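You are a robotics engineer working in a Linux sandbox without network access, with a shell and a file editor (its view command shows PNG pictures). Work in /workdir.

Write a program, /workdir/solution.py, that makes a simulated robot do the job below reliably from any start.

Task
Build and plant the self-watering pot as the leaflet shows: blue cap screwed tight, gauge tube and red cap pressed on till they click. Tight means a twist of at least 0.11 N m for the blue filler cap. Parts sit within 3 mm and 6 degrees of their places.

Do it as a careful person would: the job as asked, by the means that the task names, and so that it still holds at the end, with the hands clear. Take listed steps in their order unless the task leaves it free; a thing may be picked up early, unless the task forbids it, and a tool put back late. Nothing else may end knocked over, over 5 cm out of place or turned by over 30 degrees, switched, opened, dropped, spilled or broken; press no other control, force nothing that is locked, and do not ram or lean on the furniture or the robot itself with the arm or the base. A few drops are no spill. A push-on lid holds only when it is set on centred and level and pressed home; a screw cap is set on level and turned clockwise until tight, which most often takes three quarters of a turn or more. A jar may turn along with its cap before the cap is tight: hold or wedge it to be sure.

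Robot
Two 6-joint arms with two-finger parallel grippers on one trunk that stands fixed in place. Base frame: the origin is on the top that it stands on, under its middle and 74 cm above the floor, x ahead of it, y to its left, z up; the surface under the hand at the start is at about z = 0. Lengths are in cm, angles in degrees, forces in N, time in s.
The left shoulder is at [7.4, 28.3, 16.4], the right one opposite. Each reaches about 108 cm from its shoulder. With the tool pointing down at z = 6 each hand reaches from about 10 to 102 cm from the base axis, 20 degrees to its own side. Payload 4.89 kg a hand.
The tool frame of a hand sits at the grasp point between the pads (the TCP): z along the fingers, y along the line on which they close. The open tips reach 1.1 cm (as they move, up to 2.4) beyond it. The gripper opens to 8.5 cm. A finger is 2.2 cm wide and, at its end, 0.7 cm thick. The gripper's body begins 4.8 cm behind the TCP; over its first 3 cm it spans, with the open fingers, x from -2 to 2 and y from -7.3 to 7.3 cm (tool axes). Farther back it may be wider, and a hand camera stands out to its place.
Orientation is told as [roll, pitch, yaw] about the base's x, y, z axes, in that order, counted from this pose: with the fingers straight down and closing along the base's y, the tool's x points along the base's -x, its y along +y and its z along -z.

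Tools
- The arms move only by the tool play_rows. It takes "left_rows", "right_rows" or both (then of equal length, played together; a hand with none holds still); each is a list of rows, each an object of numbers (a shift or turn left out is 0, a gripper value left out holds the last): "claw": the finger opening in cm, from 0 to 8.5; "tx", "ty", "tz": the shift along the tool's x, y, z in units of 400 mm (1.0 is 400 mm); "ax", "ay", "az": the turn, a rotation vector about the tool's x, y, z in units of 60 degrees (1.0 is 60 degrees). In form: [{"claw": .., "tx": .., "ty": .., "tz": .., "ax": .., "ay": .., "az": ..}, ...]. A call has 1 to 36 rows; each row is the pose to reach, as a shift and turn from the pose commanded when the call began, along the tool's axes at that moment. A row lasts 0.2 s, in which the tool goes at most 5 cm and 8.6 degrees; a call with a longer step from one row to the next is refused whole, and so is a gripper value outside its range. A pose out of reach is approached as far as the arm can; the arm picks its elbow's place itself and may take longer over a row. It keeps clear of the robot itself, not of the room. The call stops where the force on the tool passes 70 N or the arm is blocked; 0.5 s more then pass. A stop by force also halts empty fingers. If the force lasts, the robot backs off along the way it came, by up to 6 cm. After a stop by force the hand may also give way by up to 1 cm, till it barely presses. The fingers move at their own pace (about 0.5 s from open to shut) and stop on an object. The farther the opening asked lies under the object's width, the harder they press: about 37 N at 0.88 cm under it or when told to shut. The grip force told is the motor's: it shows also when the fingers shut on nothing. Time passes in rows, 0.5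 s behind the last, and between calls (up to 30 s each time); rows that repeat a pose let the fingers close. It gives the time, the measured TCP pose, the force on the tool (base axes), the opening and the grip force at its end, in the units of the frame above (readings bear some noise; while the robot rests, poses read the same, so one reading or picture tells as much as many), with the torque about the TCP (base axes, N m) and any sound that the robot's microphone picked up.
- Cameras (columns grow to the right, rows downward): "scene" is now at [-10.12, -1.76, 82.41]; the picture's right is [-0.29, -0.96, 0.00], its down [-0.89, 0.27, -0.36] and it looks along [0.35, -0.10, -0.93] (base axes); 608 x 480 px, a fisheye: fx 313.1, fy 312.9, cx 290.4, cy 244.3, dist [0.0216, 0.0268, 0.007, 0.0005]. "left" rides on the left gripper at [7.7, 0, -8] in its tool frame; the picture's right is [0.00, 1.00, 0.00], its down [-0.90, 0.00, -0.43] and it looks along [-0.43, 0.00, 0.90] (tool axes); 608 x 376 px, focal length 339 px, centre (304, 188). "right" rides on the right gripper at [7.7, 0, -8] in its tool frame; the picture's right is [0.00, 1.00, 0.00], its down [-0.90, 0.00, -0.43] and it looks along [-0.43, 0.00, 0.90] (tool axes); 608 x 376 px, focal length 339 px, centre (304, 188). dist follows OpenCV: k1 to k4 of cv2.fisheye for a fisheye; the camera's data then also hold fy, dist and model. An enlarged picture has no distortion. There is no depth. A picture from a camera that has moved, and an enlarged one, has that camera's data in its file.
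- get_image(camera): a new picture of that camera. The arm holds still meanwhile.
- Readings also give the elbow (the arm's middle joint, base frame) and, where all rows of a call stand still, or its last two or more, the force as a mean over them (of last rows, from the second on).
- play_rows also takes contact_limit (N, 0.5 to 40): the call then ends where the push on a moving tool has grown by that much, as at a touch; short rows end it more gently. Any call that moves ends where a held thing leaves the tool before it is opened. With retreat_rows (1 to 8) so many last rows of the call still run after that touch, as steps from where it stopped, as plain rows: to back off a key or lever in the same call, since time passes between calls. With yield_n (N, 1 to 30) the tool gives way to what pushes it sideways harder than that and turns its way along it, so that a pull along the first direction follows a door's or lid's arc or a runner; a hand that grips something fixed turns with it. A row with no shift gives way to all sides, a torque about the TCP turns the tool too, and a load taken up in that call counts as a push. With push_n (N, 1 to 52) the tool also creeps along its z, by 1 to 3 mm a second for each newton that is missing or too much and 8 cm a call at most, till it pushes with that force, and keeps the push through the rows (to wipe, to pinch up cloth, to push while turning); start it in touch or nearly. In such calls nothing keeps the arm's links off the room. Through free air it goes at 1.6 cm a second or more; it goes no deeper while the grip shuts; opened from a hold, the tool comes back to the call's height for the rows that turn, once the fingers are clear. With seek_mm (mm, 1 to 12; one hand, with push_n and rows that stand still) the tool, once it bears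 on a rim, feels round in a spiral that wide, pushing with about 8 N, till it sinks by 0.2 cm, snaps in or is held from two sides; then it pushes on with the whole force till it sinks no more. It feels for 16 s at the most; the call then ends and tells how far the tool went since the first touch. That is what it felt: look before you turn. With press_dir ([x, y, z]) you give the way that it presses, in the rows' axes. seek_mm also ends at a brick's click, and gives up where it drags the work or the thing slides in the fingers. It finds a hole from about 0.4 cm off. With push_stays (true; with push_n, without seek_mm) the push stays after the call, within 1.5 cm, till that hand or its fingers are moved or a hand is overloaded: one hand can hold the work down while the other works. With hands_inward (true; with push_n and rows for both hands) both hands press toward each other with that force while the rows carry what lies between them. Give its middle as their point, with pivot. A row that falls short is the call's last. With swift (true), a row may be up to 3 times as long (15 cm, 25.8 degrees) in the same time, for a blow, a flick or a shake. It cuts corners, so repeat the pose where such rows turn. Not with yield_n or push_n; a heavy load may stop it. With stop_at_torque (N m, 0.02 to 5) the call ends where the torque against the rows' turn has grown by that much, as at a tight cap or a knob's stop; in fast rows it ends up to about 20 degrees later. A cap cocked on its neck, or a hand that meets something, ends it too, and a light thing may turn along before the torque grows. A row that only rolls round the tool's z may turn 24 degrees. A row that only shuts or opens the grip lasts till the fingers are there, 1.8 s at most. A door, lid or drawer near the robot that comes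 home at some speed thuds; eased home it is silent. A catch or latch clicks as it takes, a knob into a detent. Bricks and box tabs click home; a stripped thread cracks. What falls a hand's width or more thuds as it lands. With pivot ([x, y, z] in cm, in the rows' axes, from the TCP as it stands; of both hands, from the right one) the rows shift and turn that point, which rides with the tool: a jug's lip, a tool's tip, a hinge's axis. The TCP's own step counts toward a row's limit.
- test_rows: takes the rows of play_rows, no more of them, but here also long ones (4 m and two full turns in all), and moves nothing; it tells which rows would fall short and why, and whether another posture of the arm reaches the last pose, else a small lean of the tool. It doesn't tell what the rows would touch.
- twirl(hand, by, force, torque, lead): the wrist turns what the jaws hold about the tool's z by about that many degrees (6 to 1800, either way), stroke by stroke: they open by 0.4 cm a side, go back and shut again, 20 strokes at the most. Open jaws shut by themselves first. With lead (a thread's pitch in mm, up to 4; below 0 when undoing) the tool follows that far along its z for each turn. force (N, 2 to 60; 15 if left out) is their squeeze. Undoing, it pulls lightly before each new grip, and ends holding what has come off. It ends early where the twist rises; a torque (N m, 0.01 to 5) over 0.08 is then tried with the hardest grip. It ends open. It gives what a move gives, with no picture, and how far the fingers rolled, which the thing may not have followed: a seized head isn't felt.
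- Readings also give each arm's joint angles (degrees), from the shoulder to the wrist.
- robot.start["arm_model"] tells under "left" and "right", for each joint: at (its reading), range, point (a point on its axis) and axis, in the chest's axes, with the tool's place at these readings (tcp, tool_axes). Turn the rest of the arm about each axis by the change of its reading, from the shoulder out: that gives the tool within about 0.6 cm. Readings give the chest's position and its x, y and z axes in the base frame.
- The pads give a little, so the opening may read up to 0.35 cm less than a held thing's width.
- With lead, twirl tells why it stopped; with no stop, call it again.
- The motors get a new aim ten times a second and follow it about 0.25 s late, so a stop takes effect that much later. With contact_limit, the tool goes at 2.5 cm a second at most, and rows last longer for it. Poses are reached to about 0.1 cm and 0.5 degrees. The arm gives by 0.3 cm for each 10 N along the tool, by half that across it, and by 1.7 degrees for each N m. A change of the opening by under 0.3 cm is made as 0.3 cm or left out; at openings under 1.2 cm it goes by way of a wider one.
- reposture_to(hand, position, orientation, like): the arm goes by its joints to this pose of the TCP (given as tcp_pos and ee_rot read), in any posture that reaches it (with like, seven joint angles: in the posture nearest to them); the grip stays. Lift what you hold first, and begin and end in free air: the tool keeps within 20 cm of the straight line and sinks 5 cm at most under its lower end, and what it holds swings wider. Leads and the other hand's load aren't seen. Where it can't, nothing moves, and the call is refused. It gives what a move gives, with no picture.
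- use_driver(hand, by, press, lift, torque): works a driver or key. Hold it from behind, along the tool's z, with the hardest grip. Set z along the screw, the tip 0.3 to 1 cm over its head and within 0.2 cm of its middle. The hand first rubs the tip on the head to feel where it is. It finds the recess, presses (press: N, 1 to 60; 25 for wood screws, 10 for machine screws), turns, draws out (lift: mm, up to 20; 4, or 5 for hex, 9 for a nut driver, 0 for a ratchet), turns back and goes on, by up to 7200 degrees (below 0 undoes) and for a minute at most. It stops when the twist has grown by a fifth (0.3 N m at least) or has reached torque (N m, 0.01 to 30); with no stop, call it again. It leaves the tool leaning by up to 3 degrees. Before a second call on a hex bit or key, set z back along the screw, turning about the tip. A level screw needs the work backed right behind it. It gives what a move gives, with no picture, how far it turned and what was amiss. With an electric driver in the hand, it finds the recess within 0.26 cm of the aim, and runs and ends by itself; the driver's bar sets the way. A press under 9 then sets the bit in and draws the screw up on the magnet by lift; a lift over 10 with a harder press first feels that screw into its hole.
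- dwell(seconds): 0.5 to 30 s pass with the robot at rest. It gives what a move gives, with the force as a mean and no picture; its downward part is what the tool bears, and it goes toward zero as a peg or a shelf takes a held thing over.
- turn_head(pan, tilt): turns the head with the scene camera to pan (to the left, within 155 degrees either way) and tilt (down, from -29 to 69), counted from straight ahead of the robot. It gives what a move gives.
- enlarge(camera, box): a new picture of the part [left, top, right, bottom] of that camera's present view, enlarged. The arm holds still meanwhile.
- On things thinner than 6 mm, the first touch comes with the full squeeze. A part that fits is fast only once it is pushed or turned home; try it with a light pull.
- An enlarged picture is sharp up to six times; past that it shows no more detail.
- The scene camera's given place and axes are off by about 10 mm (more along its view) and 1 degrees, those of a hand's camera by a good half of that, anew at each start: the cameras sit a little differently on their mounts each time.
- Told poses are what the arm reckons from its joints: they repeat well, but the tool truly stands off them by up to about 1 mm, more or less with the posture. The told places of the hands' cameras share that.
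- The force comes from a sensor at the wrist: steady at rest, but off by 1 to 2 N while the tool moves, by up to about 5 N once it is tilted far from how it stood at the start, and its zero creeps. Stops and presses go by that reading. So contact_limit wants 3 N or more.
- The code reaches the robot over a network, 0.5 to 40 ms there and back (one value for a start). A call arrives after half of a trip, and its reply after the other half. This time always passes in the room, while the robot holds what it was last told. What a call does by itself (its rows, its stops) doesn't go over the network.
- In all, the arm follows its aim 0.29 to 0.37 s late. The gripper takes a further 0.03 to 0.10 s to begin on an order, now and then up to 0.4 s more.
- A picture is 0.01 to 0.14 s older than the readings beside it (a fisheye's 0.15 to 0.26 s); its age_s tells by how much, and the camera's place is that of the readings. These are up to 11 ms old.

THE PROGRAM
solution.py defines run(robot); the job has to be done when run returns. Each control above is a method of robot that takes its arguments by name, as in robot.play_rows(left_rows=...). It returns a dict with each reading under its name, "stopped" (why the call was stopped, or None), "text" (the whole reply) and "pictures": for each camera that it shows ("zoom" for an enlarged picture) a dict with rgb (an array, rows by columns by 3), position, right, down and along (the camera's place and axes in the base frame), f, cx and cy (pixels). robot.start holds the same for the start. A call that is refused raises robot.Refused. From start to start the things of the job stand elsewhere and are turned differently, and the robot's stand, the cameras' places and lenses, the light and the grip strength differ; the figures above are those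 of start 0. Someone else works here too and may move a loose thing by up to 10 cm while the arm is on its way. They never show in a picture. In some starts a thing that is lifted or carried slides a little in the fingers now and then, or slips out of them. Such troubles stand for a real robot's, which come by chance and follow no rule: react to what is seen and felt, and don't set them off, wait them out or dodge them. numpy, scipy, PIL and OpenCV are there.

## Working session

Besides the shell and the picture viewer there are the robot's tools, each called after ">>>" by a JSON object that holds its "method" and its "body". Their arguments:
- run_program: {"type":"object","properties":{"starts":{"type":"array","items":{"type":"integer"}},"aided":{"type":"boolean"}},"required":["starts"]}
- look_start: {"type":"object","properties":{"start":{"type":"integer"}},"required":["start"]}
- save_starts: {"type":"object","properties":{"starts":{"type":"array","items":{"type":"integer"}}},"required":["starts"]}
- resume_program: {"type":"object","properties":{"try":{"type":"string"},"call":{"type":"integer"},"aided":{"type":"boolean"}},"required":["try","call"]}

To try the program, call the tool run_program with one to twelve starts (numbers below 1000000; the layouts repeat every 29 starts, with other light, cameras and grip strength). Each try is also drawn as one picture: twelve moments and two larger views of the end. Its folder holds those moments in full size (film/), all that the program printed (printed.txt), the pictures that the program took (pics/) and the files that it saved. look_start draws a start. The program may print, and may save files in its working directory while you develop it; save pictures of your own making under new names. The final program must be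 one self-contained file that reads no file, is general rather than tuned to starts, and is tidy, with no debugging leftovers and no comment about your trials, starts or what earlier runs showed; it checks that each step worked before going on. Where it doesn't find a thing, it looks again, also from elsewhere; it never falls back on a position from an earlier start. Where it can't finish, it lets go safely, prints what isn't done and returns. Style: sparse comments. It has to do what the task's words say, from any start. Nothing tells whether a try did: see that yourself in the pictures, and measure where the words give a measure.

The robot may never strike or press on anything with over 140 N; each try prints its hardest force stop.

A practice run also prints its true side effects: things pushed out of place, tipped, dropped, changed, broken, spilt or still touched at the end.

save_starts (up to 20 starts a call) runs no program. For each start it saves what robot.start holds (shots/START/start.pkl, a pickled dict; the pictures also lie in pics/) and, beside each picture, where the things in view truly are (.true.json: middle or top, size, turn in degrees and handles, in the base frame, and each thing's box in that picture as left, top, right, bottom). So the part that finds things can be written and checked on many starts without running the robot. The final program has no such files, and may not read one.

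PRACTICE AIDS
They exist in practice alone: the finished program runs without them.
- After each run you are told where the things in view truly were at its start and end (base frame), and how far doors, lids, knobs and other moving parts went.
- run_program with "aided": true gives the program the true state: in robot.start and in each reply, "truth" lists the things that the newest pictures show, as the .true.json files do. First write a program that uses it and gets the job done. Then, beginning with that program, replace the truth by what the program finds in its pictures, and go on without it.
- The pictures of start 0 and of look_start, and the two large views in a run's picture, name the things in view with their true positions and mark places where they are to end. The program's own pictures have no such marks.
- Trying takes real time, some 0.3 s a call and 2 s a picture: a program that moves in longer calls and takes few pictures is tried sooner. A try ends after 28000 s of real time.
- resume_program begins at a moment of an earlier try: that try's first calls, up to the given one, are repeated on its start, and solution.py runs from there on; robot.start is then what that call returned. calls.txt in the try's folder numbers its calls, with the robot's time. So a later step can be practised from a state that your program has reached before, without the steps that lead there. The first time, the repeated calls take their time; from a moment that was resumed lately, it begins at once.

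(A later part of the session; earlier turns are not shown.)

>>> {"method": "run_program", "body": {"starts": [0,1,2,4]}}

```text
start 0: the program ran to its end; ended at 174 s after 155 calls; force stops 0; side effects: none; picture: runs/018_start0/film.png
truly, at the start (base frame, cm): pot tank middle [39.6, 7.2, 2.8], turned 155.0 degrees; yellow float middle [28.0, 32.0, 4.2], turned -90.0 degrees; grey deck middle [39.5, 25.2, 2.1], turned -97.0 degrees; green strainer middle [25.6, -31.2, 2.1], turned 73.0 degrees; black inner pot middle [40.5, -21.9, 2.6], turned -92.0 degrees; baby alocasia middle [39.5, -31.8, 4.5], turned -92.0 degrees; blue filler cap middle [24.3, -9.6, 1.2], turned -23.0 degrees; clear gauge tube middle [28.0, 25.5, 2.9], turned -90.0 degrees; red gauge cap middle [34.3, -21.1, 1.1], turned -79.0 degrees; self-watering pot leaflet middle [61.3, -2.1, 13.3], turned -88.0 degrees; teal planter tray middle [34.3, -26.7, 0.8], turned -92.0 degrees; blue planter tray middle [35.0, 32.0, 0.8], turned -90.0 degrees
truly, at the end (base frame, cm): pot tank middle [39.6, 7.2, 2.8], turned 155.0 degrees; clay wick middle [28.1, 38.0, 1.8], turned -90.0 degrees; yellow float middle [28.0, 32.0, 4.2], turned -90.0 degrees; grey deck middle [39.5, 25.2, 2.1], turned -97.0 degrees; green strainer middle [16.1, -6.0, 1.7], turned 88.0 degrees; black inner pot middle [40.5, -21.9, 2.6], turned -92.0 degrees; baby alocasia middle [39.5, -31.8, 4.5], turned -92.0 degrees; blue filler cap middle [24.3, -9.6, 1.2], turned -23.0 degrees; clear gauge tube middle [28.0, 25.5, 2.9], turned -90.0 degrees; red gauge cap middle [34.3, -21.1, 1.1], turned -79.0 degrees
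x wick no way to set the wick down
x strainer play_rows was refused (row 6 steps farther than a row can; nothing moved)

start 1: the program ran to its end; ended at 249 s after 334 calls; force stops 0; side effects: none; picture: runs/018_start1/film.png
truly, at the start (base frame, cm): pot tank middle [29.4, -0.5, 2.8], turned -120.0 degrees; yellow float middle [23.0, 32.0, 4.2], turned -90.0 degrees; grey deck middle [34.9, 24.9, 2.1], turned 40.0 degrees; green strainer middle [28.5, -39.4, 1.7], turned -143.0 degrees; black inner pot middle [36.0, -21.0, 2.6], turned -90.0 degrees; baby alocasia middle [35.3, -31.0, 4.5], turned -90.0 degrees; clear gauge tube middle [23.0, 25.5, 2.9], turned -90.0 degrees; red gauge cap middle [29.9, -22.9, 1.1], turned 128.0 degrees; self-watering pot leaflet middle [55.5, 3.0, 13.3], turned -90.0 degrees; tube plug middle [49.3, -57.0, 0.7], turned 90.0 degrees; tube plug middle [49.3, -58.9, 0.7], turned 90.0 degrees; teal planter tray middle [30.0, -26.0, 0.8], turned -90.0 degrees; tube plug middle [49.3, -60.8, 0.7], turned 90.0 degrees; tube plug middle [49.3, -62.7, 0.7], turned 90.0 degrees; blue planter tray middle [30.0, 32.0, 0.8], turned -90.0 degrees
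truly, at the end (base frame, cm): pot tank middle [29.4, -0.5, 2.8], turned -120.0 degrees; yellow float middle [16.0, 6.1, 3.8], turned 59.0 degrees; grey deck middle [34.9, 24.9, 2.1], turned 40.0 degrees; green strainer middle [28.5, -39.4, 1.7], turned -143.0 degrees; black inner pot middle [36.0, -21.0, 2.6], turned -90.0 degrees; baby alocasia middle [35.3, -31.0, 4.5], turned -90.0 degrees; blue filler cap middle [28.1, -17.7, 1.9], turned -105.0 degrees; clear gauge tube middle [23.0, 25.5, 2.9], turned -90.0 degrees; red gauge cap middle [29.9, -22.9, 1.1], turned 128.0 degrees
float found tilt 91
float found tilt 0
x blue cap play_rows was refused (row 6 steps farther than a row can; nothing moved)

start 2: the program ran to its end; ended at 474 s after 334 calls; force stops 0; side effects: none; picture: runs/018_start2/film.png
truly, at the start (base frame, cm): pot tank middle [38.1, -2.2, 2.8], turned -95.0 degrees; grey deck middle [40.3, 26.2, 2.1], turned -40.0 degrees; green strainer middle [26.1, -9.7, 1.7], turned -32.0 degrees; black inner pot middle [41.0, -21.0, 2.6], turned -90.0 degrees; baby alocasia middle [40.3, -31.0, 4.5], turned -90.0 degrees; blue filler cap middle [27.6, -24.6, 1.6], turned -105.0 degrees; clear gauge tube middle [28.0, 25.5, 2.9], turned -90.0 degrees; red gauge cap middle [32.8, -45.0, 0.7], turned 83.0 degrees; self-watering pot leaflet middle [60.5, 3.0, 13.3], turned -90.0 degrees; blue planter tray middle [35.0, 32.0, 0.8], turned -90.0 degrees; teal planter tray middle [35.0, -26.0, 0.8], turned -90.0 degrees
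truly, at the end (base frame, cm): pot tank middle [38.1, -2.2, 2.8], turned -95.0 degrees; clay wick middle [28.0, 38.0, 1.8], turned -90.0 degrees; yellow float middle [28.0, 32.0, 4.2], turned -90.0 degrees; grey deck middle [40.3, 26.2, 2.1], turned -40.0 degrees; green strainer middle [26.1, -9.7, 1.7], turned -32.0 degrees; black inner pot middle [41.0, -21.0, 2.6], turned -90.0 degrees; baby alocasia middle [40.3, -31.0, 4.5], turned -90.0 degrees; blue filler cap middle [27.6, -24.6, 1.6], turned -105.0 degrees; clear gauge tube middle [25.1, 45.8, 0.9], turned -89.0 degrees; red gauge cap middle [15.7, -7.9, 0.7], turned -148.0 degrees
gauge tube found tilt 88
gauge tube play_rows was refused (row 6 steps farther than a row can; nothing moved)
gauge tube found tilt 90
gauge tube no way to grip the gauge tube
gauge tube no way to grip the gauge tube
gauge tube no way to grip the gauge tube
gauge tube no way to grip the gauge tube
gauge tube no way to grip the gauge tube
gauge tube no way to grip the gauge tube
gauge tube no way to grip the gauge tube
x red cap no way to set the red cap down

start 4: the program ran to its end; ended at 346 s after 1044 calls; force stops 5, the hardest at 76 N; side effects: planter baby is still touched; picture: runs/018_start4/film.png
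truly, at the start (base frame, cm): pot tank middle [36.8, 3.5, 2.8], turned 56.0 degrees; grey deck middle [41.0, 34.9, 2.1], turned 38.0 degrees; green strainer middle [32.4, -20.9, 2.1], turned 14.0 degrees; black inner pot middle [40.3, -20.5, 2.6], turned -93.0 degrees; baby alocasia middle [39.1, -30.5, 4.5], turned -93.0 degrees; blue filler cap middle [31.2, -15.8, 1.6], turned 32.0 degrees; red gauge cap middle [31.9, -32.5, 1.1], turned 133.0 degrees; self-watering pot leaflet middle [60.8, 3.6, 13.3], turned -91.0 degrees; teal planter tray middle [34.1, -25.2, 0.8], turned -93.0 degrees; blue planter tray middle [35.0, 32.0, 0.8], turned -90.0 degrees
truly, at the end (base frame, cm): pot tank middle [36.8, 3.5, 2.8], turned 56.0 degrees; grey deck middle [41.0, 34.9, 2.1], turned 38.0 degrees; green strainer middle [32.4, -20.9, 2.1], turned 14.0 degrees; black inner pot middle [16.6, -5.1, 2.5], turned -52.0 degrees; baby alocasia middle [4.6, -7.7, 2.3], turned -49.0 degrees; blue filler cap middle [31.2, -15.8, 1.6], turned 32.0 degrees; clear gauge tube middle [28.0, 25.5, 2.9], turned -90.0 degrees; red gauge cap middle [31.9, -32.5, 1.1], turned 133.0 degrees
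inner pot found tilt 78
inner pot the inner pot is not where it was
inner pot found tilt 81
inner pot the inner pot is not where it was
inner pot found tilt 75
inner pot the inner pot is not where it was
inner pot found tilt 75
inner pot the inner pot is not where it was
inner pot found tilt 77
inner pot the right hand did not get there (stopped in row 20 (right hand): the force on the tool passed its limit at 70 N (the readings are from after the stop); the commanded pose is now the measured one)
inner pot the right hand did not get there (stopped in row 10 (right hand): the force on the tool passed its limit at 73 N (the readings are from after the stop); the commanded pose is now the measured one)
inner pot the right hand did not get there (stopped in row 3 (right hand): the force on the tool passed its limit at 70 N (the readings are from after the stop); the commanded pose is now the measured one)
inner pot the right hand did not get there (stopped in row 5 (right hand): the force on the tool passed its limit at 70 N (the readings are from after the stop); the commanded pose is now the measured one)
x plant the right hand did not get there (stopped in row 2 (right hand): the force on the tool passed its limit at 76 N (the readings are from after the stop); the commanded pose is now the measured one)
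```

```bash
cd /workdir && wc -l src/*.py dev/*.py && cat src/a_head.py src/b_shape.py src/c_kit.py
```

```text
    87 src/a_head.py
   120 src/b_shape.py
    69 src/c_kit.py
   160 src/d_view.py
    98 src/e_find.py
   148 src/f_arm.py
   267 src/g_scene.py
   468 src/h_job.py
    62 dev/ba.py
    46 dev/base0.py
    12 dev/e1.py
    28 dev/e2.py
    14 dev/e3.py
    30 dev/e4.py
    23 dev/e5.py
    16 dev/g1.py
    23 dev/g2.py
     7 dev/g3.py
    42 dev/geo.py
    26 dev/lib.py
    23 dev/meas.py
    17 dev/mont.py
     9 dev/rig0.py
     5 dev/showlog.py
     9 dev/sub.py
    13 dev/summ.py
    14 dev/t1.py
    19 dev/t_c.py
    22 dev/t_f.py
    25 dev/t_f2.py
    18 dev/t_grip.py
     7 dev/t_m.py
    33 dev/t_p.py
    10 dev/t_s.py
    69 dev/trace.py
    15 dev/x1.py
    24 dev/x2.py
    30 dev/x3.py
  2108 total
"""Builds and plants the self-watering pot. Lengths are in cm, angles in degrees, poses are 4x4 matrices."""
import re
from copy import copy
from dataclasses import dataclass
from functools import cached_property

import cv2
import numpy as np
from scipy.ndimage import gaussian_filter1d
from scipy.optimize import least_squares
from scipy.spatial.transform import Rotation

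UP = np.array([0.0, 0.0, 1.0])
FINGERS_DOWN = np.diag([-1.0, 1.0, -1.0])
TIGHT = 0.2  # N m on the filler cap: the 0.11 asked for, with a margin for the wrist sensor


class Trouble(Exception):
    """A step did not work out."""


# ---------------------------------------------------------------- poses

def pose(p=(0, 0, 0), R=None):
    T = np.eye(4)
    T[:3, 3] = p
    if R is not None:
        T[:3, :3] = R
    return T


def turn(vector):
    return Rotation.from_rotvec(vector, degrees=True).as_matrix()


def turn_vector(R):
    return Rotation.from_matrix(R).as_rotvec(degrees=True)


def flat(x, y, z, yaw=0.0):
    return pose((x, y, z), turn(yaw * UP))


def apply(T, X):
    return np.asarray(X, float) @ T[:3, :3].T + T[:3, 3]


def inv(T):
    return pose(-T[:3, :3].T @ T[:3, 3], T[:3, :3].T)


def shifted(T, by):
    return pose(T[:3, 3] + by, T[:3, :3])


def nudged(T, d):
    return pose(T[:3, 3] + d[:3], turn(d[3:]) @ T[:3, :3])


def unit(v):
    v = np.asarray(v, float)
    return v / np.maximum(np.linalg.norm(v, axis=-1, keepdims=True), 1e-9)


def angle(a, b):
    return float(np.degrees(np.arccos(np.clip(unit(a) @ unit(b), -1, 1))))


def swing(a, b):
    """The shortest turn that takes direction a to direction b."""
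    return turn(unit(np.cross(a, b)) * angle(a, b))


def heading(v):
    return float(np.degrees(np.arctan2(v[1], v[0])))


def tilt_of(T):
    return angle(T[:3, 2], UP)


def wrap(a):
    return (a + 180) % 360 - 180


def gap(A, B):
    return float(np.linalg.norm(A[:3, 3] - B[:3, 3]))


# ---------------------------------------------------------------- shapes

class Shape:
    """Turned bodies (x, y, outline of (r, z) from the foot outward and up) and boxes, with their visible edges.

    paint is the colour (see tint) that the shape has between two heights.
    """
    CELL = 0.02

    def __init__(self, lathes=(), boxes=(), lines=(), rings=(), skin=(), spacing=0.1, clear=False, paint=None):
        self.lathes = [(np.array([x, y]), np.array(outline, float)) for x, y, outline in lathes]
        self.boxes = [(np.array(lo, float), np.array(hi, float)) for lo, hi in boxes]
        self.skin, self.spacing, self.clear, self.paint = skin, spacing, clear, paint
        creases = [(*centre, *b) for centre, outline in self.lathes
                   for a, b, c in zip(np.roll(outline, 1, 0), outline, np.roll(outline, -1, 0))
                   if b[0] > 0.05 and angle(b - a, c - b) > 20]
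        parts = [self.circle(*c) for c in [*creases, *rings]] + [self.line(a, b) for a, b in lines]
        self.points, self.tangents = (np.vstack([p[i] for p in parts] or [np.zeros((0, 3))]) for i in (0, 1))
        self.sections = [self.section(outline) for _, outline in self.lathes]

    def circle(self, x, y, r, z):
        a = np.linspace(0, 2 * np.pi, int(np.clip(6.3 * r / self.spacing, 8, 90)), endpoint=False)
        return np.c_[x + r * np.cos(a), y + r * np.sin(a), 0 * a + z], np.c_[-np.sin(a), np.cos(a), 0 * a]

    def line(self, a, b):
        a, b = np.array(a, float), np.array(b, float)
        n = max(1, int(np.linalg.norm(b - a) / self.spacing))
        return a + np.outer((np.arange(n) + 0.5) / n, b - a), np.tile(unit(b - a), (n, 1))

    def section(self, outline):
        cells = np.round((outline + (0, 0.2 - outline[:, 1].min())) / self.CELL).astype(np.int32)
        grid = np.zeros(cells.max(0)[::-1] + 10, np.uint8)
        cv2.fillPoly(grid, [cells], 1)
        return cv2.erode(grid, np.ones((3, 3), np.uint8)) > 0

    @cached_property
    def cloud(self):
        """Points all over the surface."""
        parts = [self.points, *self.skin]
        for centre, outline in self.lathes:
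            for a, b in zip(outline, np.roll(outline, -1, 0)):
                parts += [self.circle(*centre, r, z)[0] for r, z in between(a, b, 0.2) if r > 0.05]
        for lo, hi in self.boxes:
            grid = np.stack(np.meshgrid(*(between(a, b, 0.25) for a, b in zip(lo, hi))), -1).reshape(-1, 3)
            parts.append(grid[((grid == lo) | (grid == hi)).any(1) & ~self.contains(grid)])
        return np.vstack(parts)

    @cached_property
    def ball(self):
        """The middle and the radius of a ball around the shape."""
        middle = (self.cloud.min(0) + self.cloud.max(0)) / 2
        return middle, float(np.linalg.norm(self.cloud - middle, axis=1).max())

    def painted(self, eye, count=200):
        """Points of the painted part that can be seen from eye."""
        X = self.cloud[(self.cloud[:, 2] >= self.paint[1]) & (self.cloud[:, 2] <= self.paint[2])]
        X = np.random.default_rng(0).permutation(X)[:3 * count]
        return X[~self.hides(X, eye)][:count]

    def edges(self, eye):
        """Points and directions of the creases and of the outline seen from eye."""
        parts = [(self.points, self.tangents)]
        for centre, outline in self.lathes:
            away = eye[:2] - centre
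            for (r0, z0), (r1, z1) in zip(outline, outline[1:]):
                if z1 - z0 < 0.25 or r0 < 0.05:
                    continue
                c = (r0 + (r1 - r0) / (z1 - z0) * (eye[2] - z0)) / max(np.hypot(*away), 1e-6)
                for a in np.arctan2(away[1], away[0]) + np.arccos(c) * np.array([1, -1]) if abs(c) < 1 else ():
                    out = np.array([np.cos(a), np.sin(a)])
                    parts.append(self.line((*(centre + r0 * out), z0), (*(centre + r1 * out), z1)))
        return np.vstack([p[0] for p in parts]), np.vstack([p[1] for p in parts])

    def contains(self, X):
        inside = np.zeros(X.shape[:-1], bool)
        for (centre, outline), grid in zip(self.lathes, self.sections):
            r = np.hypot(X[..., 0] - centre[0], X[..., 1] - centre[1]) / self.CELL + 0.5
            z = (X[..., 2] + 0.2 - outline[:, 1].min()) / self.CELL + 0.5
            near = (r < grid.shape[1]) & (z >= 0) & (z < grid.shape[0])
            inside[near] |= grid[z[near].astype(int), r[near].astype(int)]
        for lo, hi in self.boxes:
            within = True
            for i in range(3):
                within = within & (X[..., i] > lo[i] + 0.03) & (X[..., i] < hi[i] - 0.03)
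            inside |= within
        return inside

    def hides(self, X, eye):
        steps = np.r_[np.arange(0.06, 1.5, 0.07), np.arange(1.5, 6, 0.14), np.arange(6, 18, 0.3)]
        return self.contains((X[:, None] + unit(eye - X)[:, None] * steps[:, None]).astype(np.float32)).any(1)


def between(a, b, step):
    return np.linspace(a, b, int(np.linalg.norm(np.subtract(b, a)) / step) + 2)


def tip_depth(width):
    """How far the finger tips reach beyond the TCP at this opening."""
    return float(np.sqrt(5.75 ** 2 - (width / 2 - 0.55) ** 2) - 3.3)


def hand_boxes(width):
    """The half of the hand at positive y, from the pad to the wrist, as corners in the tool's axes."""
    y, tip = width / 2, tip_depth(width)
    return np.array([((-1.1, y, tip - 3.8), (1.1, y + 0.75, tip)),
                     ((-0.8, y + 0.7, tip - 4.2), (0.8, y + 1.35, tip - 0.65)),
                     ((-1.5, y + 0.2, tip - 5), (1.5, y + 1.7, tip - 3.7)),
                     ((-1.9, 0.7 * y, -9.5), (1.9, y + 3.4, tip - 4.2)),
                     ((-1.9, y, -9.5), (1.9, min(7.5, y + 4.7), tip - 5.2)),
                     ((-1.9, 0, -10), (1.9, 7.5, -4.8)),
                     ((-5.6, 0, -16), (3.9, 3.9, -8.2)),
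                     ((3.8, 0, -12.6), (10, 1.5, -8)),
                     ((-8, 0, -30), (8, 8, -16))])


def fingers(width):
    boxes = hand_boxes(width)[:5] + np.array([[-0.08], [0.08]])
    return Shape(boxes=[*boxes, *np.sort(boxes * (1, -1, 1), axis=1)])


# ---------------------------------------------------------------- the kit

def turned(outline, **more):
    return Shape([(0, 0, outline)], **more)


def rectangle(x, y, z):
    corners = [(x, y, z), (-x, y, z), (-x, -y, z), (x, -y, z)]
    return list(zip(corners, corners[1:] + corners[:1]))


def walls(outer, inner, top):
    (X, Y), (x, y) = outer, inner
    return [((-X, -Y, 0), (X, -y, top)), ((-X, y, 0), (X, Y, top)), ((-X, -Y, 0), (-x, Y, top)), ((x, -Y, 0), (X, Y, top))]


def leaf(stalk, tip, half):
    stalk, rib = np.array(stalk), np.subtract(tip, stalk)
    rim = [(0, 0.3), (0.1, 0.77), (0.3, 1), (0.5, 0.98), (0.75, 0.71), (1, 0)]
    sides = [[stalk + t * rib + w * s * unit(np.cross(rib, UP)) for t, w in rim] for s in (half, -half)]
    return [(stalk + 0.1 * rib, tip)] + [piece for side in sides for piece in zip(side, side[1:])]


WHITE, YELLOW, GREY, BLACK = (0, -0.02, 5.4), (0.2, -0.8, 4.9), (-0.03, 0.04, 4.6), (0, 0, 4.2)
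GREEN, BLUE, RED = (-0.4, -0.46, 4.75), (-0.36, 0.48, 4.6), (0.9, -0.1, 4.6)
WOOD, LEAF = (0.22, -0.38, 5.0), (-0.1, -0.18, 4.2)

TANK_RIM, TANK_FLOOR, DECK_TOP, TRAY_FLOOR = 5.6, 0.8, 5.1, 0.4
POT_AT, GAUGE_AT, FILLER_AT = (-4.0, 0.0), (2.0, 2.8), (5.2, -2.0)
TANK_SOCKETS = [(*POT_AT, [(0.95, 0.8), (0.95, 1.7), (0.69, 1.7), (0.55, 1.52), (0.55, 0.8)]),
                (*GAUGE_AT, [(1.29, 0.8), (1.29, 1.8), (1.02, 1.8), (0.89, 1.55), (0.89, 0.8)])]
TANK_WALLS = (walls((8.5, 5.25), (7.9, 4.65), 5.4) + walls((8.5, 5.25), (8.1, 4.85), TANK_RIM)
              + [((x - 0.5, y - 0.5, 0), (x + 0.5, y + 0.5, 4.5)) for (x, y, _), _ in rectangle(7.4, 4.15, 0)])
TANK_LINES = (rectangle(8.5, 5.25, TANK_RIM) + rectangle(8.1, 4.85, TANK_RIM) + rectangle(7.9, 4.65, 5.4)
              + [(a, (*a[:2], 0.4)) for a, _ in rectangle(8.5, 5.25, TANK_RIM)])
DECK_COLLARS = [(*POT_AT, [(2.9, 0), (2.9, 1.1), (2.66, 1.1), (2.54, 0.98), (2.54, -0.5)]),
                (*GAUGE_AT, [(0.63, 0), (0.63, 0.8), (0.5, 0.95), (0.36, 0.95), (0.36, -0.5)]),
                (*FILLER_AT, [(1.13, 0), (1.13, 1.2), (0.86, 1.2), (0.76, 1.1), (0.76, -0.5)])]
FILLER_NECK = (*FILLER_AT, [(1.13, 0), (1.13, 1.2), (1.08, 1.2), (1.08, 2.1), (0.62, 2.1), (0.62, 0)])
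DECK_PLATE = [((-7.8, -4.55, -0.5), (7.8, 4.55, 0))]
LEAVES = [((0, -0.05, 7.41), (-0.63, -3.52, 6.14), 1.12), ((0, -0.1, 8.17), (0.7, 4.14, 6.59), 1.4)]

TANK = Shape(TANK_SOCKETS, TANK_WALLS, TANK_LINES, spacing=0.25)
SOCKETS = Shape(TANK_SOCKETS, TANK_WALLS)
DECK = Shape(DECK_COLLARS, DECK_PLATE, rectangle(7.8, 4.55, 0) + rectangle(7.8, 4.55, -0.5), spacing=0.25,
             paint=(GREY, -0.5, 1.2))
COLLARS = Shape(DECK_COLLARS, DECK_PLATE)
DECK_IN_TANK = Shape(DECK_COLLARS, DECK_PLATE, rectangle(8.5, 5.25, 0.5) + rectangle(8.1, 4.85, 0.5), spacing=0.2)
WICK = turned([(0, 0), (0.41, 0), (0.5, 0.13), (0.5, 2.67), (0.41, 2.8), (0, 2.8)], spacing=0.07, paint=(WHITE, 0, 2.8))
FLOAT = turned([(0, 0), (0.7, 0), (0.8, 0.15), (0.8, 2.25), (0.71, 2.4), (0.165, 2.4), (0.165, 7.2), (0.08, 7.5), (0, 7.5)],
               paint=(YELLOW, 0, 2.4))
STRAINER = turned([(0, 0), (0.62, 0), (0.7, 0.1), (0.7, 2.4), (1.08, 2.4), (1.08, 3.3), (0.62, 3.3), (0.62, 2.4), (0, 2.4)],
                  paint=(GREEN, 2.5, 3.3))
BLUE_CAP = turned([(1.17, 0), (1.49, 0), (1.49, 2.14), (1.35, 2.3), (0, 2.3), (0, 2.05), (1.17, 2.05)], paint=(BLUE, 0, 2.3))
TUBE = turned([(0.92, 0), (0.92, 4.88), (0.84, 5.0), (0.67, 5.0), (0.67, 0)], clear=True,
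              rings=[(0, 0, 0.92, 2.97), (0, 0, 0.92, 3.79)])
RED_CAP = turned([(0.95, 0), (1.22, 0), (1.22, 1.2), (1.05, 1.4), (0, 1.4), (0, 0.8), (0.95, 0.8)], paint=(RED, 0, 1.4))
POT = turned([(0.56, 0), (2.1, 0), (2.47, 3.1), (2.8, 3.1), (2.8, 4.3), (2.26, 4.3), (2.15, 4.2), (1.82, 0.5), (0.56, 0.5)],
             spacing=0.2, paint=(BLACK, 0, 4.3))
PLANT = turned([(0, 0), (1.71, 0), (2.05, 2.7), (2.05, 4.85), (1.9, 5.05), (0, 5.05)], spacing=0.2, paint=(LEAF, 5.2, 9),
               lines=[line for blade in LEAVES for line in leaf(*blade)],
               skin=[between(*line, 0.2) for stalk, tip, half in LEAVES for share in (0.25, 0.5, 0.75)
                     for line in leaf(stalk, tip, share * half)[1:]])
TRAY = Shape(lines=rectangle(14.5, 12.5, 1.6) + rectangle(14.2, 12.2, 1.6), spacing=0.3)
HOLDERS = [turned([(bore + 0.62, 0), (bore + 0.62, h), (bore + 0.1, h), (bore, h - 0.1), (bore, 0)], paint=(WOOD, h, h))
           for bore, h in ((0.58, 0.9), (0.78, 1.0), (0.88, 1.0), (0.98, 1.2))]
TABLE = np.array([(8.0, -62.0), (66.0, 62.0)])
```

```bash
cd /workdir && cat src/d_view.py src/e_find.py src/f_arm.py
```

```text
# ---------------------------------------------------------------- pictures

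class View:
    """One picture of a hand's camera with the pose that the tool had."""

    def __init__(self, picture, tool, mount, blockers=()):
        self.rgb, self.tool, self.pose, self.blockers = picture["rgb"], tool, tool @ mount, list(blockers)
        self.f, self.centre = picture["f"], np.array([picture["cx"], picture["cy"]]) - 0.5
        self.size = np.array(self.rgb.shape[1::-1])
        self.slopes = {}

    def project(self, X):
        c = apply(inv(self.pose), X)
        return self.centre + self.f * c[..., :2] / np.maximum(c[..., 2:], 1e-3)

    def ray(self, uv):
        d = (np.asarray(uv, float) - self.centre) / self.f
        return unit(np.concatenate([d, np.ones_like(d[..., :1])], -1)) @ self.pose[:3, :3].T

    def on_plane(self, uv, z):
        d, start = self.ray(uv), self.pose[:3, 3]
        return start + d * (z - start[2]) / np.minimum(d[..., 2:], -1e-3)

    def shows(self, X, others=(), margin=4):
        uv = self.project(X)
        seen = ((uv > margin) & (uv < self.size - 1 - margin)).all(-1)
        for shape, T in [*others, *((shape, self.tool @ held) for shape, held in self.blockers)]:
            seen[seen] = ~shape.hides(apply(inv(T), X[seen]), apply(inv(T), self.pose[:3, 3]))
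        return seen

    def painted(self, shape, T, others=()):
        """How well the picture has the shape's colour where the shape would show, from 0 to 1."""
        X = apply(T, shape.painted(apply(inv(T), self.pose[:3, 3]))) if shape.paint else np.zeros((0, 3))
        X = X[self.shows(X, others)]
        return float(likeness(sample(self.rgb, self.project(X)[None]), shape.paint[0]).mean()) if len(X) else 1.0

    def slope(self, blur):
        """Image gradients, scaled so that a sharp step reads as its relative contrast."""
        blur = round(1.4 ** round(np.log(blur) / np.log(1.4)), 2)
        if blur not in self.slopes:
            smooth = cv2.GaussianBlur(np.log(self.rgb.astype(np.float32) + 30), (0, 0), blur)
            gain = 2.5 * np.hypot(blur, 0.9) / 8
            self.slopes[blur] = [cv2.Sobel(smooth, -1, i, 1 - i, scale=gain) for i in (1, 0)]
        return self.slopes[blur]


def sample(image, uv):
    uv = uv.astype(np.float32)
    return cv2.remap(image, uv[..., 0], uv[..., 1], cv2.INTER_LINEAR, borderMode=cv2.BORDER_REPLICATE)


def tint(rgb):
    """Redness and blueness against green, and brightness, all on a log scale."""
    r, g, b = np.moveaxis(np.log(rgb.astype(np.float32) + 12), -1, 0)
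    return np.stack([r - g, b - g, (r + g + b) / 3], -1)


def likeness(rgb, colour):
    spread = 0.1 + 0.22 * np.hypot(*colour[:2])
    return np.exp(-0.5 * (((tint(rgb) - colour) / (spread, spread, 0.55)) ** 2).sum(-1)).astype(np.float32)


class Probe:
    """The picture's edges that lie across a shape's edges, within reach of where the shape is thought to be."""
    HALF = 24

    def __init__(self, view, shape, T, reach, others=()):
        camera = view.pose[:3, 3]
        local, along = shape.edges(apply(inv(T), camera))
        X, along = apply(T, local), along @ T[:3, :3].T
        seen = view.shows(X, [*others, *[(shape, T)] * (not shape.clear)]) & (np.abs((unit(X - camera) * along).sum(1)) < 0.97)
        self.view, self.local, self.points = view, local[seen], X[seen]
        X, along = X[seen], along[seen]
        self.across = unit(np.cross(X - camera, along))
        self.pixel = float(np.linalg.norm(apply(T, shape.points.mean(0)) - camera) / view.f)
        self.step = max(reach / self.HALF, 0.4 * self.pixel)
        self.strength = self.offset = np.zeros((len(X), 2 * self.HALF + 1))
        if len(X):
            self.scan(view, X, along)

    def scan(self, view, X, along):
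        offsets = np.arange(-self.HALF, self.HALF + 1) * self.step
        uv = view.project(X[:, None] + self.across[:, None] * offsets[:, None])
        t = unit(view.project(X + 0.01 * along) - view.project(X))[:, None].astype(np.float32)
        gx, gy = (sample(g, uv) for g in view.slope(max(1.0, 0.8 * self.step / self.pixel)))
        normal = np.linalg.norm(gx * t[..., 1:] - gy * t[..., :1], axis=-1)
        tangent = np.linalg.norm(gx * t[..., :1] + gy * t[..., 1:], axis=-1)
        before, after = np.roll(normal, 1, 1), np.roll(normal, -1, 1)
        peak = (normal > before) & (normal >= after) & ((uv > 2) & (uv < view.size - 3)).all(-1)
        peak[:, [0, -1]] = False
        clean = np.maximum(normal - 1.5 * tangent, 0)
        self.strength = peak * clean ** 2 / (clean ** 2 + 0.07 ** 2)
        self.offset = offsets + self.step * 0.5 * (before - after) / np.minimum(before - 2 * normal + after, -1e-9)

    def lever(self, origin):
        """How a shift and a turn about origin move each edge across itself."""
        return np.c_[self.across, np.radians(np.cross(self.points - origin, self.across))]

    def nearest(self, expected, width):
        """The best edge near each expected offset, and the trust in it."""
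        trust = self.strength * np.exp(-0.5 * ((self.offset - expected[:, None]) / width) ** 2)
        best = trust.argmax(1)[:, None]
        return np.take_along_axis(self.offset, best, 1)[:, 0], np.take_along_axis(trust, best, 1)[:, 0]

    def merit(self, expected, width):
        cells = max(width / self.step, 0.7)
        field = np.minimum(gaussian_filter1d(self.strength, cells, 1, mode="constant") * cells * 2.5, 1)
        field = np.pad(field - 0.5 * field.mean(1, keepdims=True), ((0, 0), (1, 1)))
        index = np.clip(np.rint(expected / self.step).astype(int) + self.HALF + 1, 0, field.shape[1] - 1)
        return np.take_along_axis(field, index, 1).sum(0)


def settle(probes, levers, leeway, pull, widths):
    """Least squares on the nearest edges; leeway is each unknown's spread about pull."""
    d = np.zeros(len(leeway))
    for width in widths:
        H, g = np.eye(len(d)), pull / np.maximum(leeway, 1e-9)
        for probe, J in zip(probes, levers):
            spread = max(width, 0.9 * probe.pixel)
            offset, trust = probe.nearest(J @ d, spread)
            weighted = (J * leeway).T * trust / (3 * spread) ** 2
            H, g = H + weighted @ (J * leeway), g + weighted @ offset
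        d = np.linalg.solve(H, g) * leeway
    return d


def hunt(probes, levers, leeway, reach):
    """Random search for the shift and turn that lay the most edges on edges."""
    random = np.random.default_rng(0)
    best, spread = np.zeros((1, len(leeway))), 1.0
    for width, count in ((reach / 10, 2500), (reach / 16, 1000), (reach / 24, 1000)):
        tries = best[random.integers(len(best), size=count)] + spread * random.normal(size=(count, len(leeway)))
        tries = np.vstack([best, tries]) * (leeway > 0)
        merit = sum(p.merit(J @ (tries * leeway).T, width) for p, J in zip(probes, levers))
        merit = merit / max(1, sum(len(J) for J in levers)) - 0.003 * (tries ** 2).sum(1)
        best, spread = tries[np.argsort(-merit)[:25]], spread * 0.3
    return best[0] * leeway


def fit(shape, T, views, leeway, reach=0.5, others=(), pivot=(0, 0, 0), axes=np.eye(3)):
    """The pose near T that suits the views, and the share of edges found there.

    leeway is the expected error of T: three shifts along these axes and three turns about them at pivot.
    """
    leeway, total = np.array(leeway, float), np.zeros(6)
    T = T @ pose(pivot)
    axes = np.kron(np.eye(2), axes)
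    for i, span in enumerate([reach] * (reach > 0.15) + [min(reach, 0.25), 0.1]):
        probes = [Probe(view, shape, T @ inv(pose(pivot)), span, others) for view in views]
        levers = [p.lever(T[:3, 3]) @ axes for p in probes]
        if i == 0 and reach > 0.15:
            d = hunt(probes, levers, leeway, span)
        else:
            d = settle(probes, levers, leeway, -total, span * np.array([0.3, 0.25, 0.2, 0.15, 0.15, 0.15]))
        T, total = nudged(T, axes @ d), total + d
    found = [p.nearest(J @ d, max(0.025, 1.2 * p.pixel))[1] for p, J in zip(probes, levers)]
    count = sum(map(len, found))
    return T @ inv(pose(pivot)), float(sum(map(np.sum, found)) / max(count, 40))


# ---------------------------------------------------------------- finding things

class Plan:
    """A picture laid flat on level planes, to search it for shapes seen from above."""

    def __init__(self, view, cell):
        self.view, self.cell, self.layers = view, cell, {}
        corners = view.on_plane(np.array([[0, 0], [1, 0], [0, 1], [1, 1]]) * view.size, 0)[:, :2]
        near = np.maximum(corners.min(0), TABLE[0])
        far = np.maximum(np.minimum(corners.max(0), TABLE[1]), near + 1)
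        self.grid = np.stack(np.meshgrid(*(np.arange(a, b, cell) for a, b in zip(near, far))), -1)
        blur = max(0.5, 0.4 * cell * view.f / view.pose[2, 3])
        self.rgb = cv2.GaussianBlur(view.rgb.astype(np.float32), (0, 0), blur)

    def layer(self, z, kind):
        """At height z, the likeness to a colour, or the cosine or sine of twice the edges' angle."""
        if z not in self.layers:
            uv = self.view.project(np.dstack([self.grid, np.full(self.grid.shape[:2], z)]))
            rgb = sample(self.rgb, uv)
            gx, gy = (cv2.Sobel(np.log(rgb + 30), -1, i, 1 - i, scale=0.33) for i in (1, 0))
            xx, yy, xy = (gx * gx).sum(-1), (gy * gy).sum(-1), (gx * gy).sum(-1)
            weight = ((uv > 2) & (uv < self.view.size - 3)).all(-1) / (xx + yy + 0.15 ** 2)
            waves = [cv2.GaussianBlur((m * weight).astype(np.float32), (0, 0), 0.7) for m in (yy - xx, -2 * xy)]
            self.layers[z] = {"rgb": rgb, "cos": waves[0], "sin": waves[1]}
        layer = self.layers[z]
        if kind not in layer:
            layer[kind] = likeness(layer["rgb"], kind)
        return layer[kind]

    def mean(self, X, weights, kind):
        """The weighted mean of a layer over the points X, for every shift of them."""
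        heights = np.round(X[:, 2].max() - np.round(X[:, 2].max() - X[:, 2]), 1)
        cells = np.rint(X[:, :2] / self.cell).astype(int)
        half, total = np.abs(cells).max(), 0
        for z in np.unique(heights):
            kernel = np.zeros((2 * half + 1,) * 2, np.float32)
            np.add.at(kernel, tuple(cells[heights == z].T[::-1] + half), weights[heights == z] / len(X))
            total = total + cv2.filter2D(self.layer(z, kind), -1, kernel, borderType=cv2.BORDER_CONSTANT)
        return total

    def search(self, shape, rest, yaws=(0,), count=4, apart=1.0):
        """The likeliest poses, with their scores, of a shape that lies as rest does, turned by one of the yaws."""
        above = apply(inv(rest), 1e3 * UP)
        local, along = shape.edges(above)
        along = along @ rest[:3, :3].T
        seen = (shape.clear | ~shape.hides(local, above)) & (np.abs(along[:, 2]) < 0.7)
        local, double = local[seen], 2 * np.arctan2(along[seen, 1], along[seen, 0])
        patch = shape.painted(above) if shape.paint else ()
        best, which = np.full(self.grid.shape[:2], -1.0), np.zeros(self.grid.shape[:2])
        for yaw in yaws:
            T, phase = flat(0, 0, 0, yaw) @ rest, double + 2 * np.radians(yaw)
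            score = self.mean(apply(T, local), np.cos(phase), "cos") + self.mean(apply(T, local), np.sin(phase), "sin")
            if len(patch):
                score = score * self.mean(apply(T, patch), np.ones(len(patch)), shape.paint[0])
            which[score > best] = yaw
            best = np.maximum(best, score)
        found = []
        for _ in range(count):
            row, column = np.unravel_index(best.argmax(), best.shape)
            found.append((float(best[row, column]), flat(*self.grid[row, column], 0, which[row, column]) @ rest))
            cv2.circle(best, (int(column), int(row)), int(apart / self.cell), -1, -1)
        return found


def tank_in(view, yaws=range(0, 180, 3), heights=(0,), inside=(SOCKETS, np.eye(4))):
    """The tank's pose and the quality of the fit; what is inside tells its ends apart."""
    loose = np.array([0.3, 0.3, 0.3, 0.7, 0.7, 1.5])
    T = Plan(view, 0.25).search(TANK, np.eye(4), yaws, 1)[0][1]
    rim = view.project(apply(T, TANK_RIM * UP))
    starts = [pose(view.on_plane(rim, TANK_RIM + z) - TANK_RIM * UP, T[:3, :3]) for z in heights]
    T = max((fit(TANK, T, [view], loose, 0.7) for T in starts), key=lambda found: found[1])[0]
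    shape, within = inside
    T = max((T, T @ flat(0, 0, 0, 180)), key=lambda way: fit(shape, way @ within, [view], (0.1, 0.1, 0, 0, 0, 0), 0.3)[1])
    return fit(TANK, T, [view], loose / 2, 0.15, [(shape, T @ within)])


def level(T, z=None):
    """The upright pose nearest to T."""
    return flat(*T[:2, 3], T[2, 3] if z is None else z, heading(T[:3, 0]))


def camera_error(views, tanks):
    """How a camera truly sits on its mount, where the tank stands, and the misfit, from the tank's pose in each view."""
    marks = np.array([a for a, _ in rectangle(8.3, 5, TANK_RIM)] + [(*POT_AT, 1.7), (*GAUGE_AT, 1.8)])
    seen = [apply(inv(view.pose) @ tank, marks) for view, tank in zip(views, tanks)]

    def unpack(x):
        return pose(x[:3], turn(x[3:6])), nudged(level(tanks[0], 0), np.r_[x[6:8], 0, 0, 0, x[8]])

    def misfit(x):
        error, T = unpack(x)
        expected = [apply(inv(view.pose @ error) @ T, marks) for view in views]
        return np.ravel([(a[:, :2] / a[:, 2:] - b[:, :2] / b[:, 2:]) * b[:, 2:] for a, b in zip(expected, seen)])

    solved = least_squares(lambda x: np.r_[misfit(x), 0.03 * x[:6]], np.zeros(9))
    return *unpack(solved.x), float(np.abs(misfit(solved.x)).max())


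# ---------------------------------------------------------------- arms

WRIST, WRIST_RADIUS = (0, 0, -24.2), 24.3


def aimed(yaw, direction=-UP):
    """The tool's axes: fingers down at this yaw, then swung to point along direction."""
    return swing(-UP, direction) @ turn(yaw * UP) @ FINGERS_DOWN


def yaw_of(R):
    return heading(-(swing(R[:, 2], -UP) @ R)[:, 0])


class Arm:
    """One arm with its gripper and its camera."""

    def __init__(self, rig, name):
        self.rig, self.name = rig, name
        start = rig.robot.start
        model = start["arm_model"][name]
        joints = np.array(model["point"]) + start["chest position"]
        self.base = joints[0, :2]
        self.side = float(np.sign(self.base[1]))
        self.offset = abs((np.array(model["tcp"]) - model["point"][0]) @ model["axis"][1])
        self.lens = start["pictures"][name]
        axes = np.array([self.lens["right"], self.lens["down"], self.lens["along"]], float).T
        self.mount = inv(self.tool) @ pose(self.lens["position"], Rotation.from_matrix(axes).as_matrix())
        self.load, self.failed, self.short = [], [], np.zeros(3)

    def reading(self, what):
        return self.rig.readings[f"{self.name}_{what}"]

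    @property
    def tool(self):
        R = Rotation.from_euler("xyz", self.reading("ee_rot"), degrees=True).as_matrix()
        return pose(self.reading("tcp_pos"), R @ FINGERS_DOWN)

    @property
    def width(self):
        return float(self.reading("width"))

    def wrist(self, T):
        """How far the wrist stands from the arm's base, and the heading of the arm's plane."""
        away = apply(T, WRIST)[:2] - self.base
        far = np.hypot(*away)
        return far, heading(away) + self.side * np.degrees(np.arcsin(min(1, self.offset / far)))

    def twist(self, T):
        """The roll of the last joint from the middle of its range."""
        return wrap(yaw_of(T[:3, :3]) - self.wrist(T)[1])

    def path(self, A, B, step=4.4, turn_step=8.0):
        """Poses from A to B that ease in and out, within the wrist's range and round the arm's own base."""
        a, b = (self.wrist(T)[1] + self.twist(T) for T in (A, B))
        sweep = abs(b - a) + angle(A[:3, 2], B[:3, 2])
        n = int(np.ceil(max(gap(A, B) / step, sweep / turn_step, 1e-6)))
        nearest, poses = min(WRIST_RADIUS, self.wrist(A)[0], self.wrist(B)[0]), []
        for s in np.arange(1, n + 1) / n if n < 3 else np.r_[0.4, np.arange(1, n), n - 0.45, n - 0.12, n] / n:
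            T = pose(A[:3, 3] + s * (B[:3, 3] - A[:3, 3]), aimed(a + s * (b - a), A[:3, 2] + s * (B[:3, 2] - A[:3, 2])))
            outward = unit((*(apply(T, WRIST)[:2] - self.base), 0))
            poses.append(shifted(T, outward * max(0, nearest - self.wrist(T)[0])))
        return poses

    def rows(self, poses, claw=None):
        rows, back = [], inv(shifted(self.tool, self.short))
        for T in poses:
            step = back @ T
            values = np.r_[step[:3, 3] / 40, turn_vector(step[:3, :3]) / 60]
            rows.append(dict(zip(("tx", "ty", "tz", "ax", "ay", "az"), map(float, values))))
            if claw is not None:
                rows[-1]["claw"] = float(np.clip(claw, 0, 8.5))
        return {f"{self.name}_rows": rows}

    def play(self, poses, claw=None, **options):
        """Plays poses as rows. These count from the last aim, which the joints' friction leaves a little way off."""
        reply = self.rig.call("play_rows", **self.rows(poses, claw), **options)
        short = (poses[-1] - self.tool)[:3, 3]
        self.short = 0.7 * short * (not reply["stopped"] and np.linalg.norm(short) < 0.15)
        return reply

    def move(self, goal, claw=None, step=4.4, **options):
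        """Goes straight to goal and comes to rest; returns why it stopped short, or None."""
        for _ in range(6):
            poses = self.path(self.tool, goal, step)
            turned_far = [np.linalg.norm(turn_vector(self.tool[:3, :3].T @ T[:3, :3])) > 165 for T in poses[:34]]
            leg = poses[:(turned_far + [True]).index(True)]
            stopped = self.play(leg + leg[-1:] * 2, claw, **options)["stopped"]
            if stopped or len(leg) == len(poses) and gap(self.tool, goal) < 0.3:
                return stopped
        return "out of reach"

    def go(self, goal, claw=None, **options):
        stopped = self.move(goal, claw, **options)
        if stopped:
            raise Trouble(f"the {self.name} hand did not get there ({stopped})")

    def push(self, depth, force):
        """Goes straight down till the push has grown by force, or by depth at the most; tells whether it has."""
        start = shifted(self.tool, self.short)
        poses = self.path(start, shifted(start, -depth * UP), max(0.12, depth / 30))
        return bool(self.play(poses + poses[-1:] * 2, contact_limit=force)["stopped"])

    def grip(self, width):
        self.play([shifted(self.tool, self.short)] * 3, width)

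    def reaches(self, T):
        text = self.rig.call("test_rows", **self.rows(self.path(self.tool, T, 15, 25)))["text"]
        return "every row is in reach" in text

    def picture(self, around=None, radius=None):
        """The whole view, or the part of it enlarged that holds a ball of this radius."""
        if around is None:
            picture = self.rig.call("get_image", camera=self.name)["pictures"][self.name]
        else:
            lens = self.lens
            size = np.array(lens["rgb"].shape[1::-1])
            c = apply(inv(self.tool @ self.mount), around)
            half = size / 2 * np.clip(lens["f"] * radius * np.linalg.norm(c) / c[2] ** 2 / (size[1] / 2), 1 / 6, 1)
            middle = np.clip((lens["cx"], lens["cy"]) + lens["f"] * c[:2] / c[2], half, size - half)
            box = [int(round(v)) for v in (*(middle - half), *(middle + half))]
            picture = self.rig.call("enlarge", camera=self.name, box=box)["pictures"]["zoom"]
        return View(picture, self.tool, self.mount, [(fingers(self.width), np.eye(4)), *self.load])

    def eyeing(self, X, distance, yaw, lean=25.0, aside=0.0):
        """The tool's pose that has X in mid-picture, or aside of it; at a lean of 25 the camera looks straight down."""
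        R = turn(yaw * UP) @ turn((0, lean, 0)) @ FINGERS_DOWN
        return pose(X - R @ apply(self.mount, (aside, 0, distance)), R)


class Rig:
    """The robot with its latest readings."""

    def __init__(self, robot):
        self.robot, self.readings, self.clicked = robot, robot.start, False
        self.arms = [Arm(self, "left"), Arm(self, "right")]

    def call(self, name, **arguments):
        try:
            reply = getattr(self.robot, name)(**arguments)
        except self.robot.Refused as refusal:
            raise Trouble(f"{name} was refused ({refusal})") from refusal
        if "left_tcp_pos" in reply:
            self.readings = reply
        self.clicked |= bool(re.search("^heard:.*(snap|click)", reply["text"], re.MULTILINE))
        return reply
```

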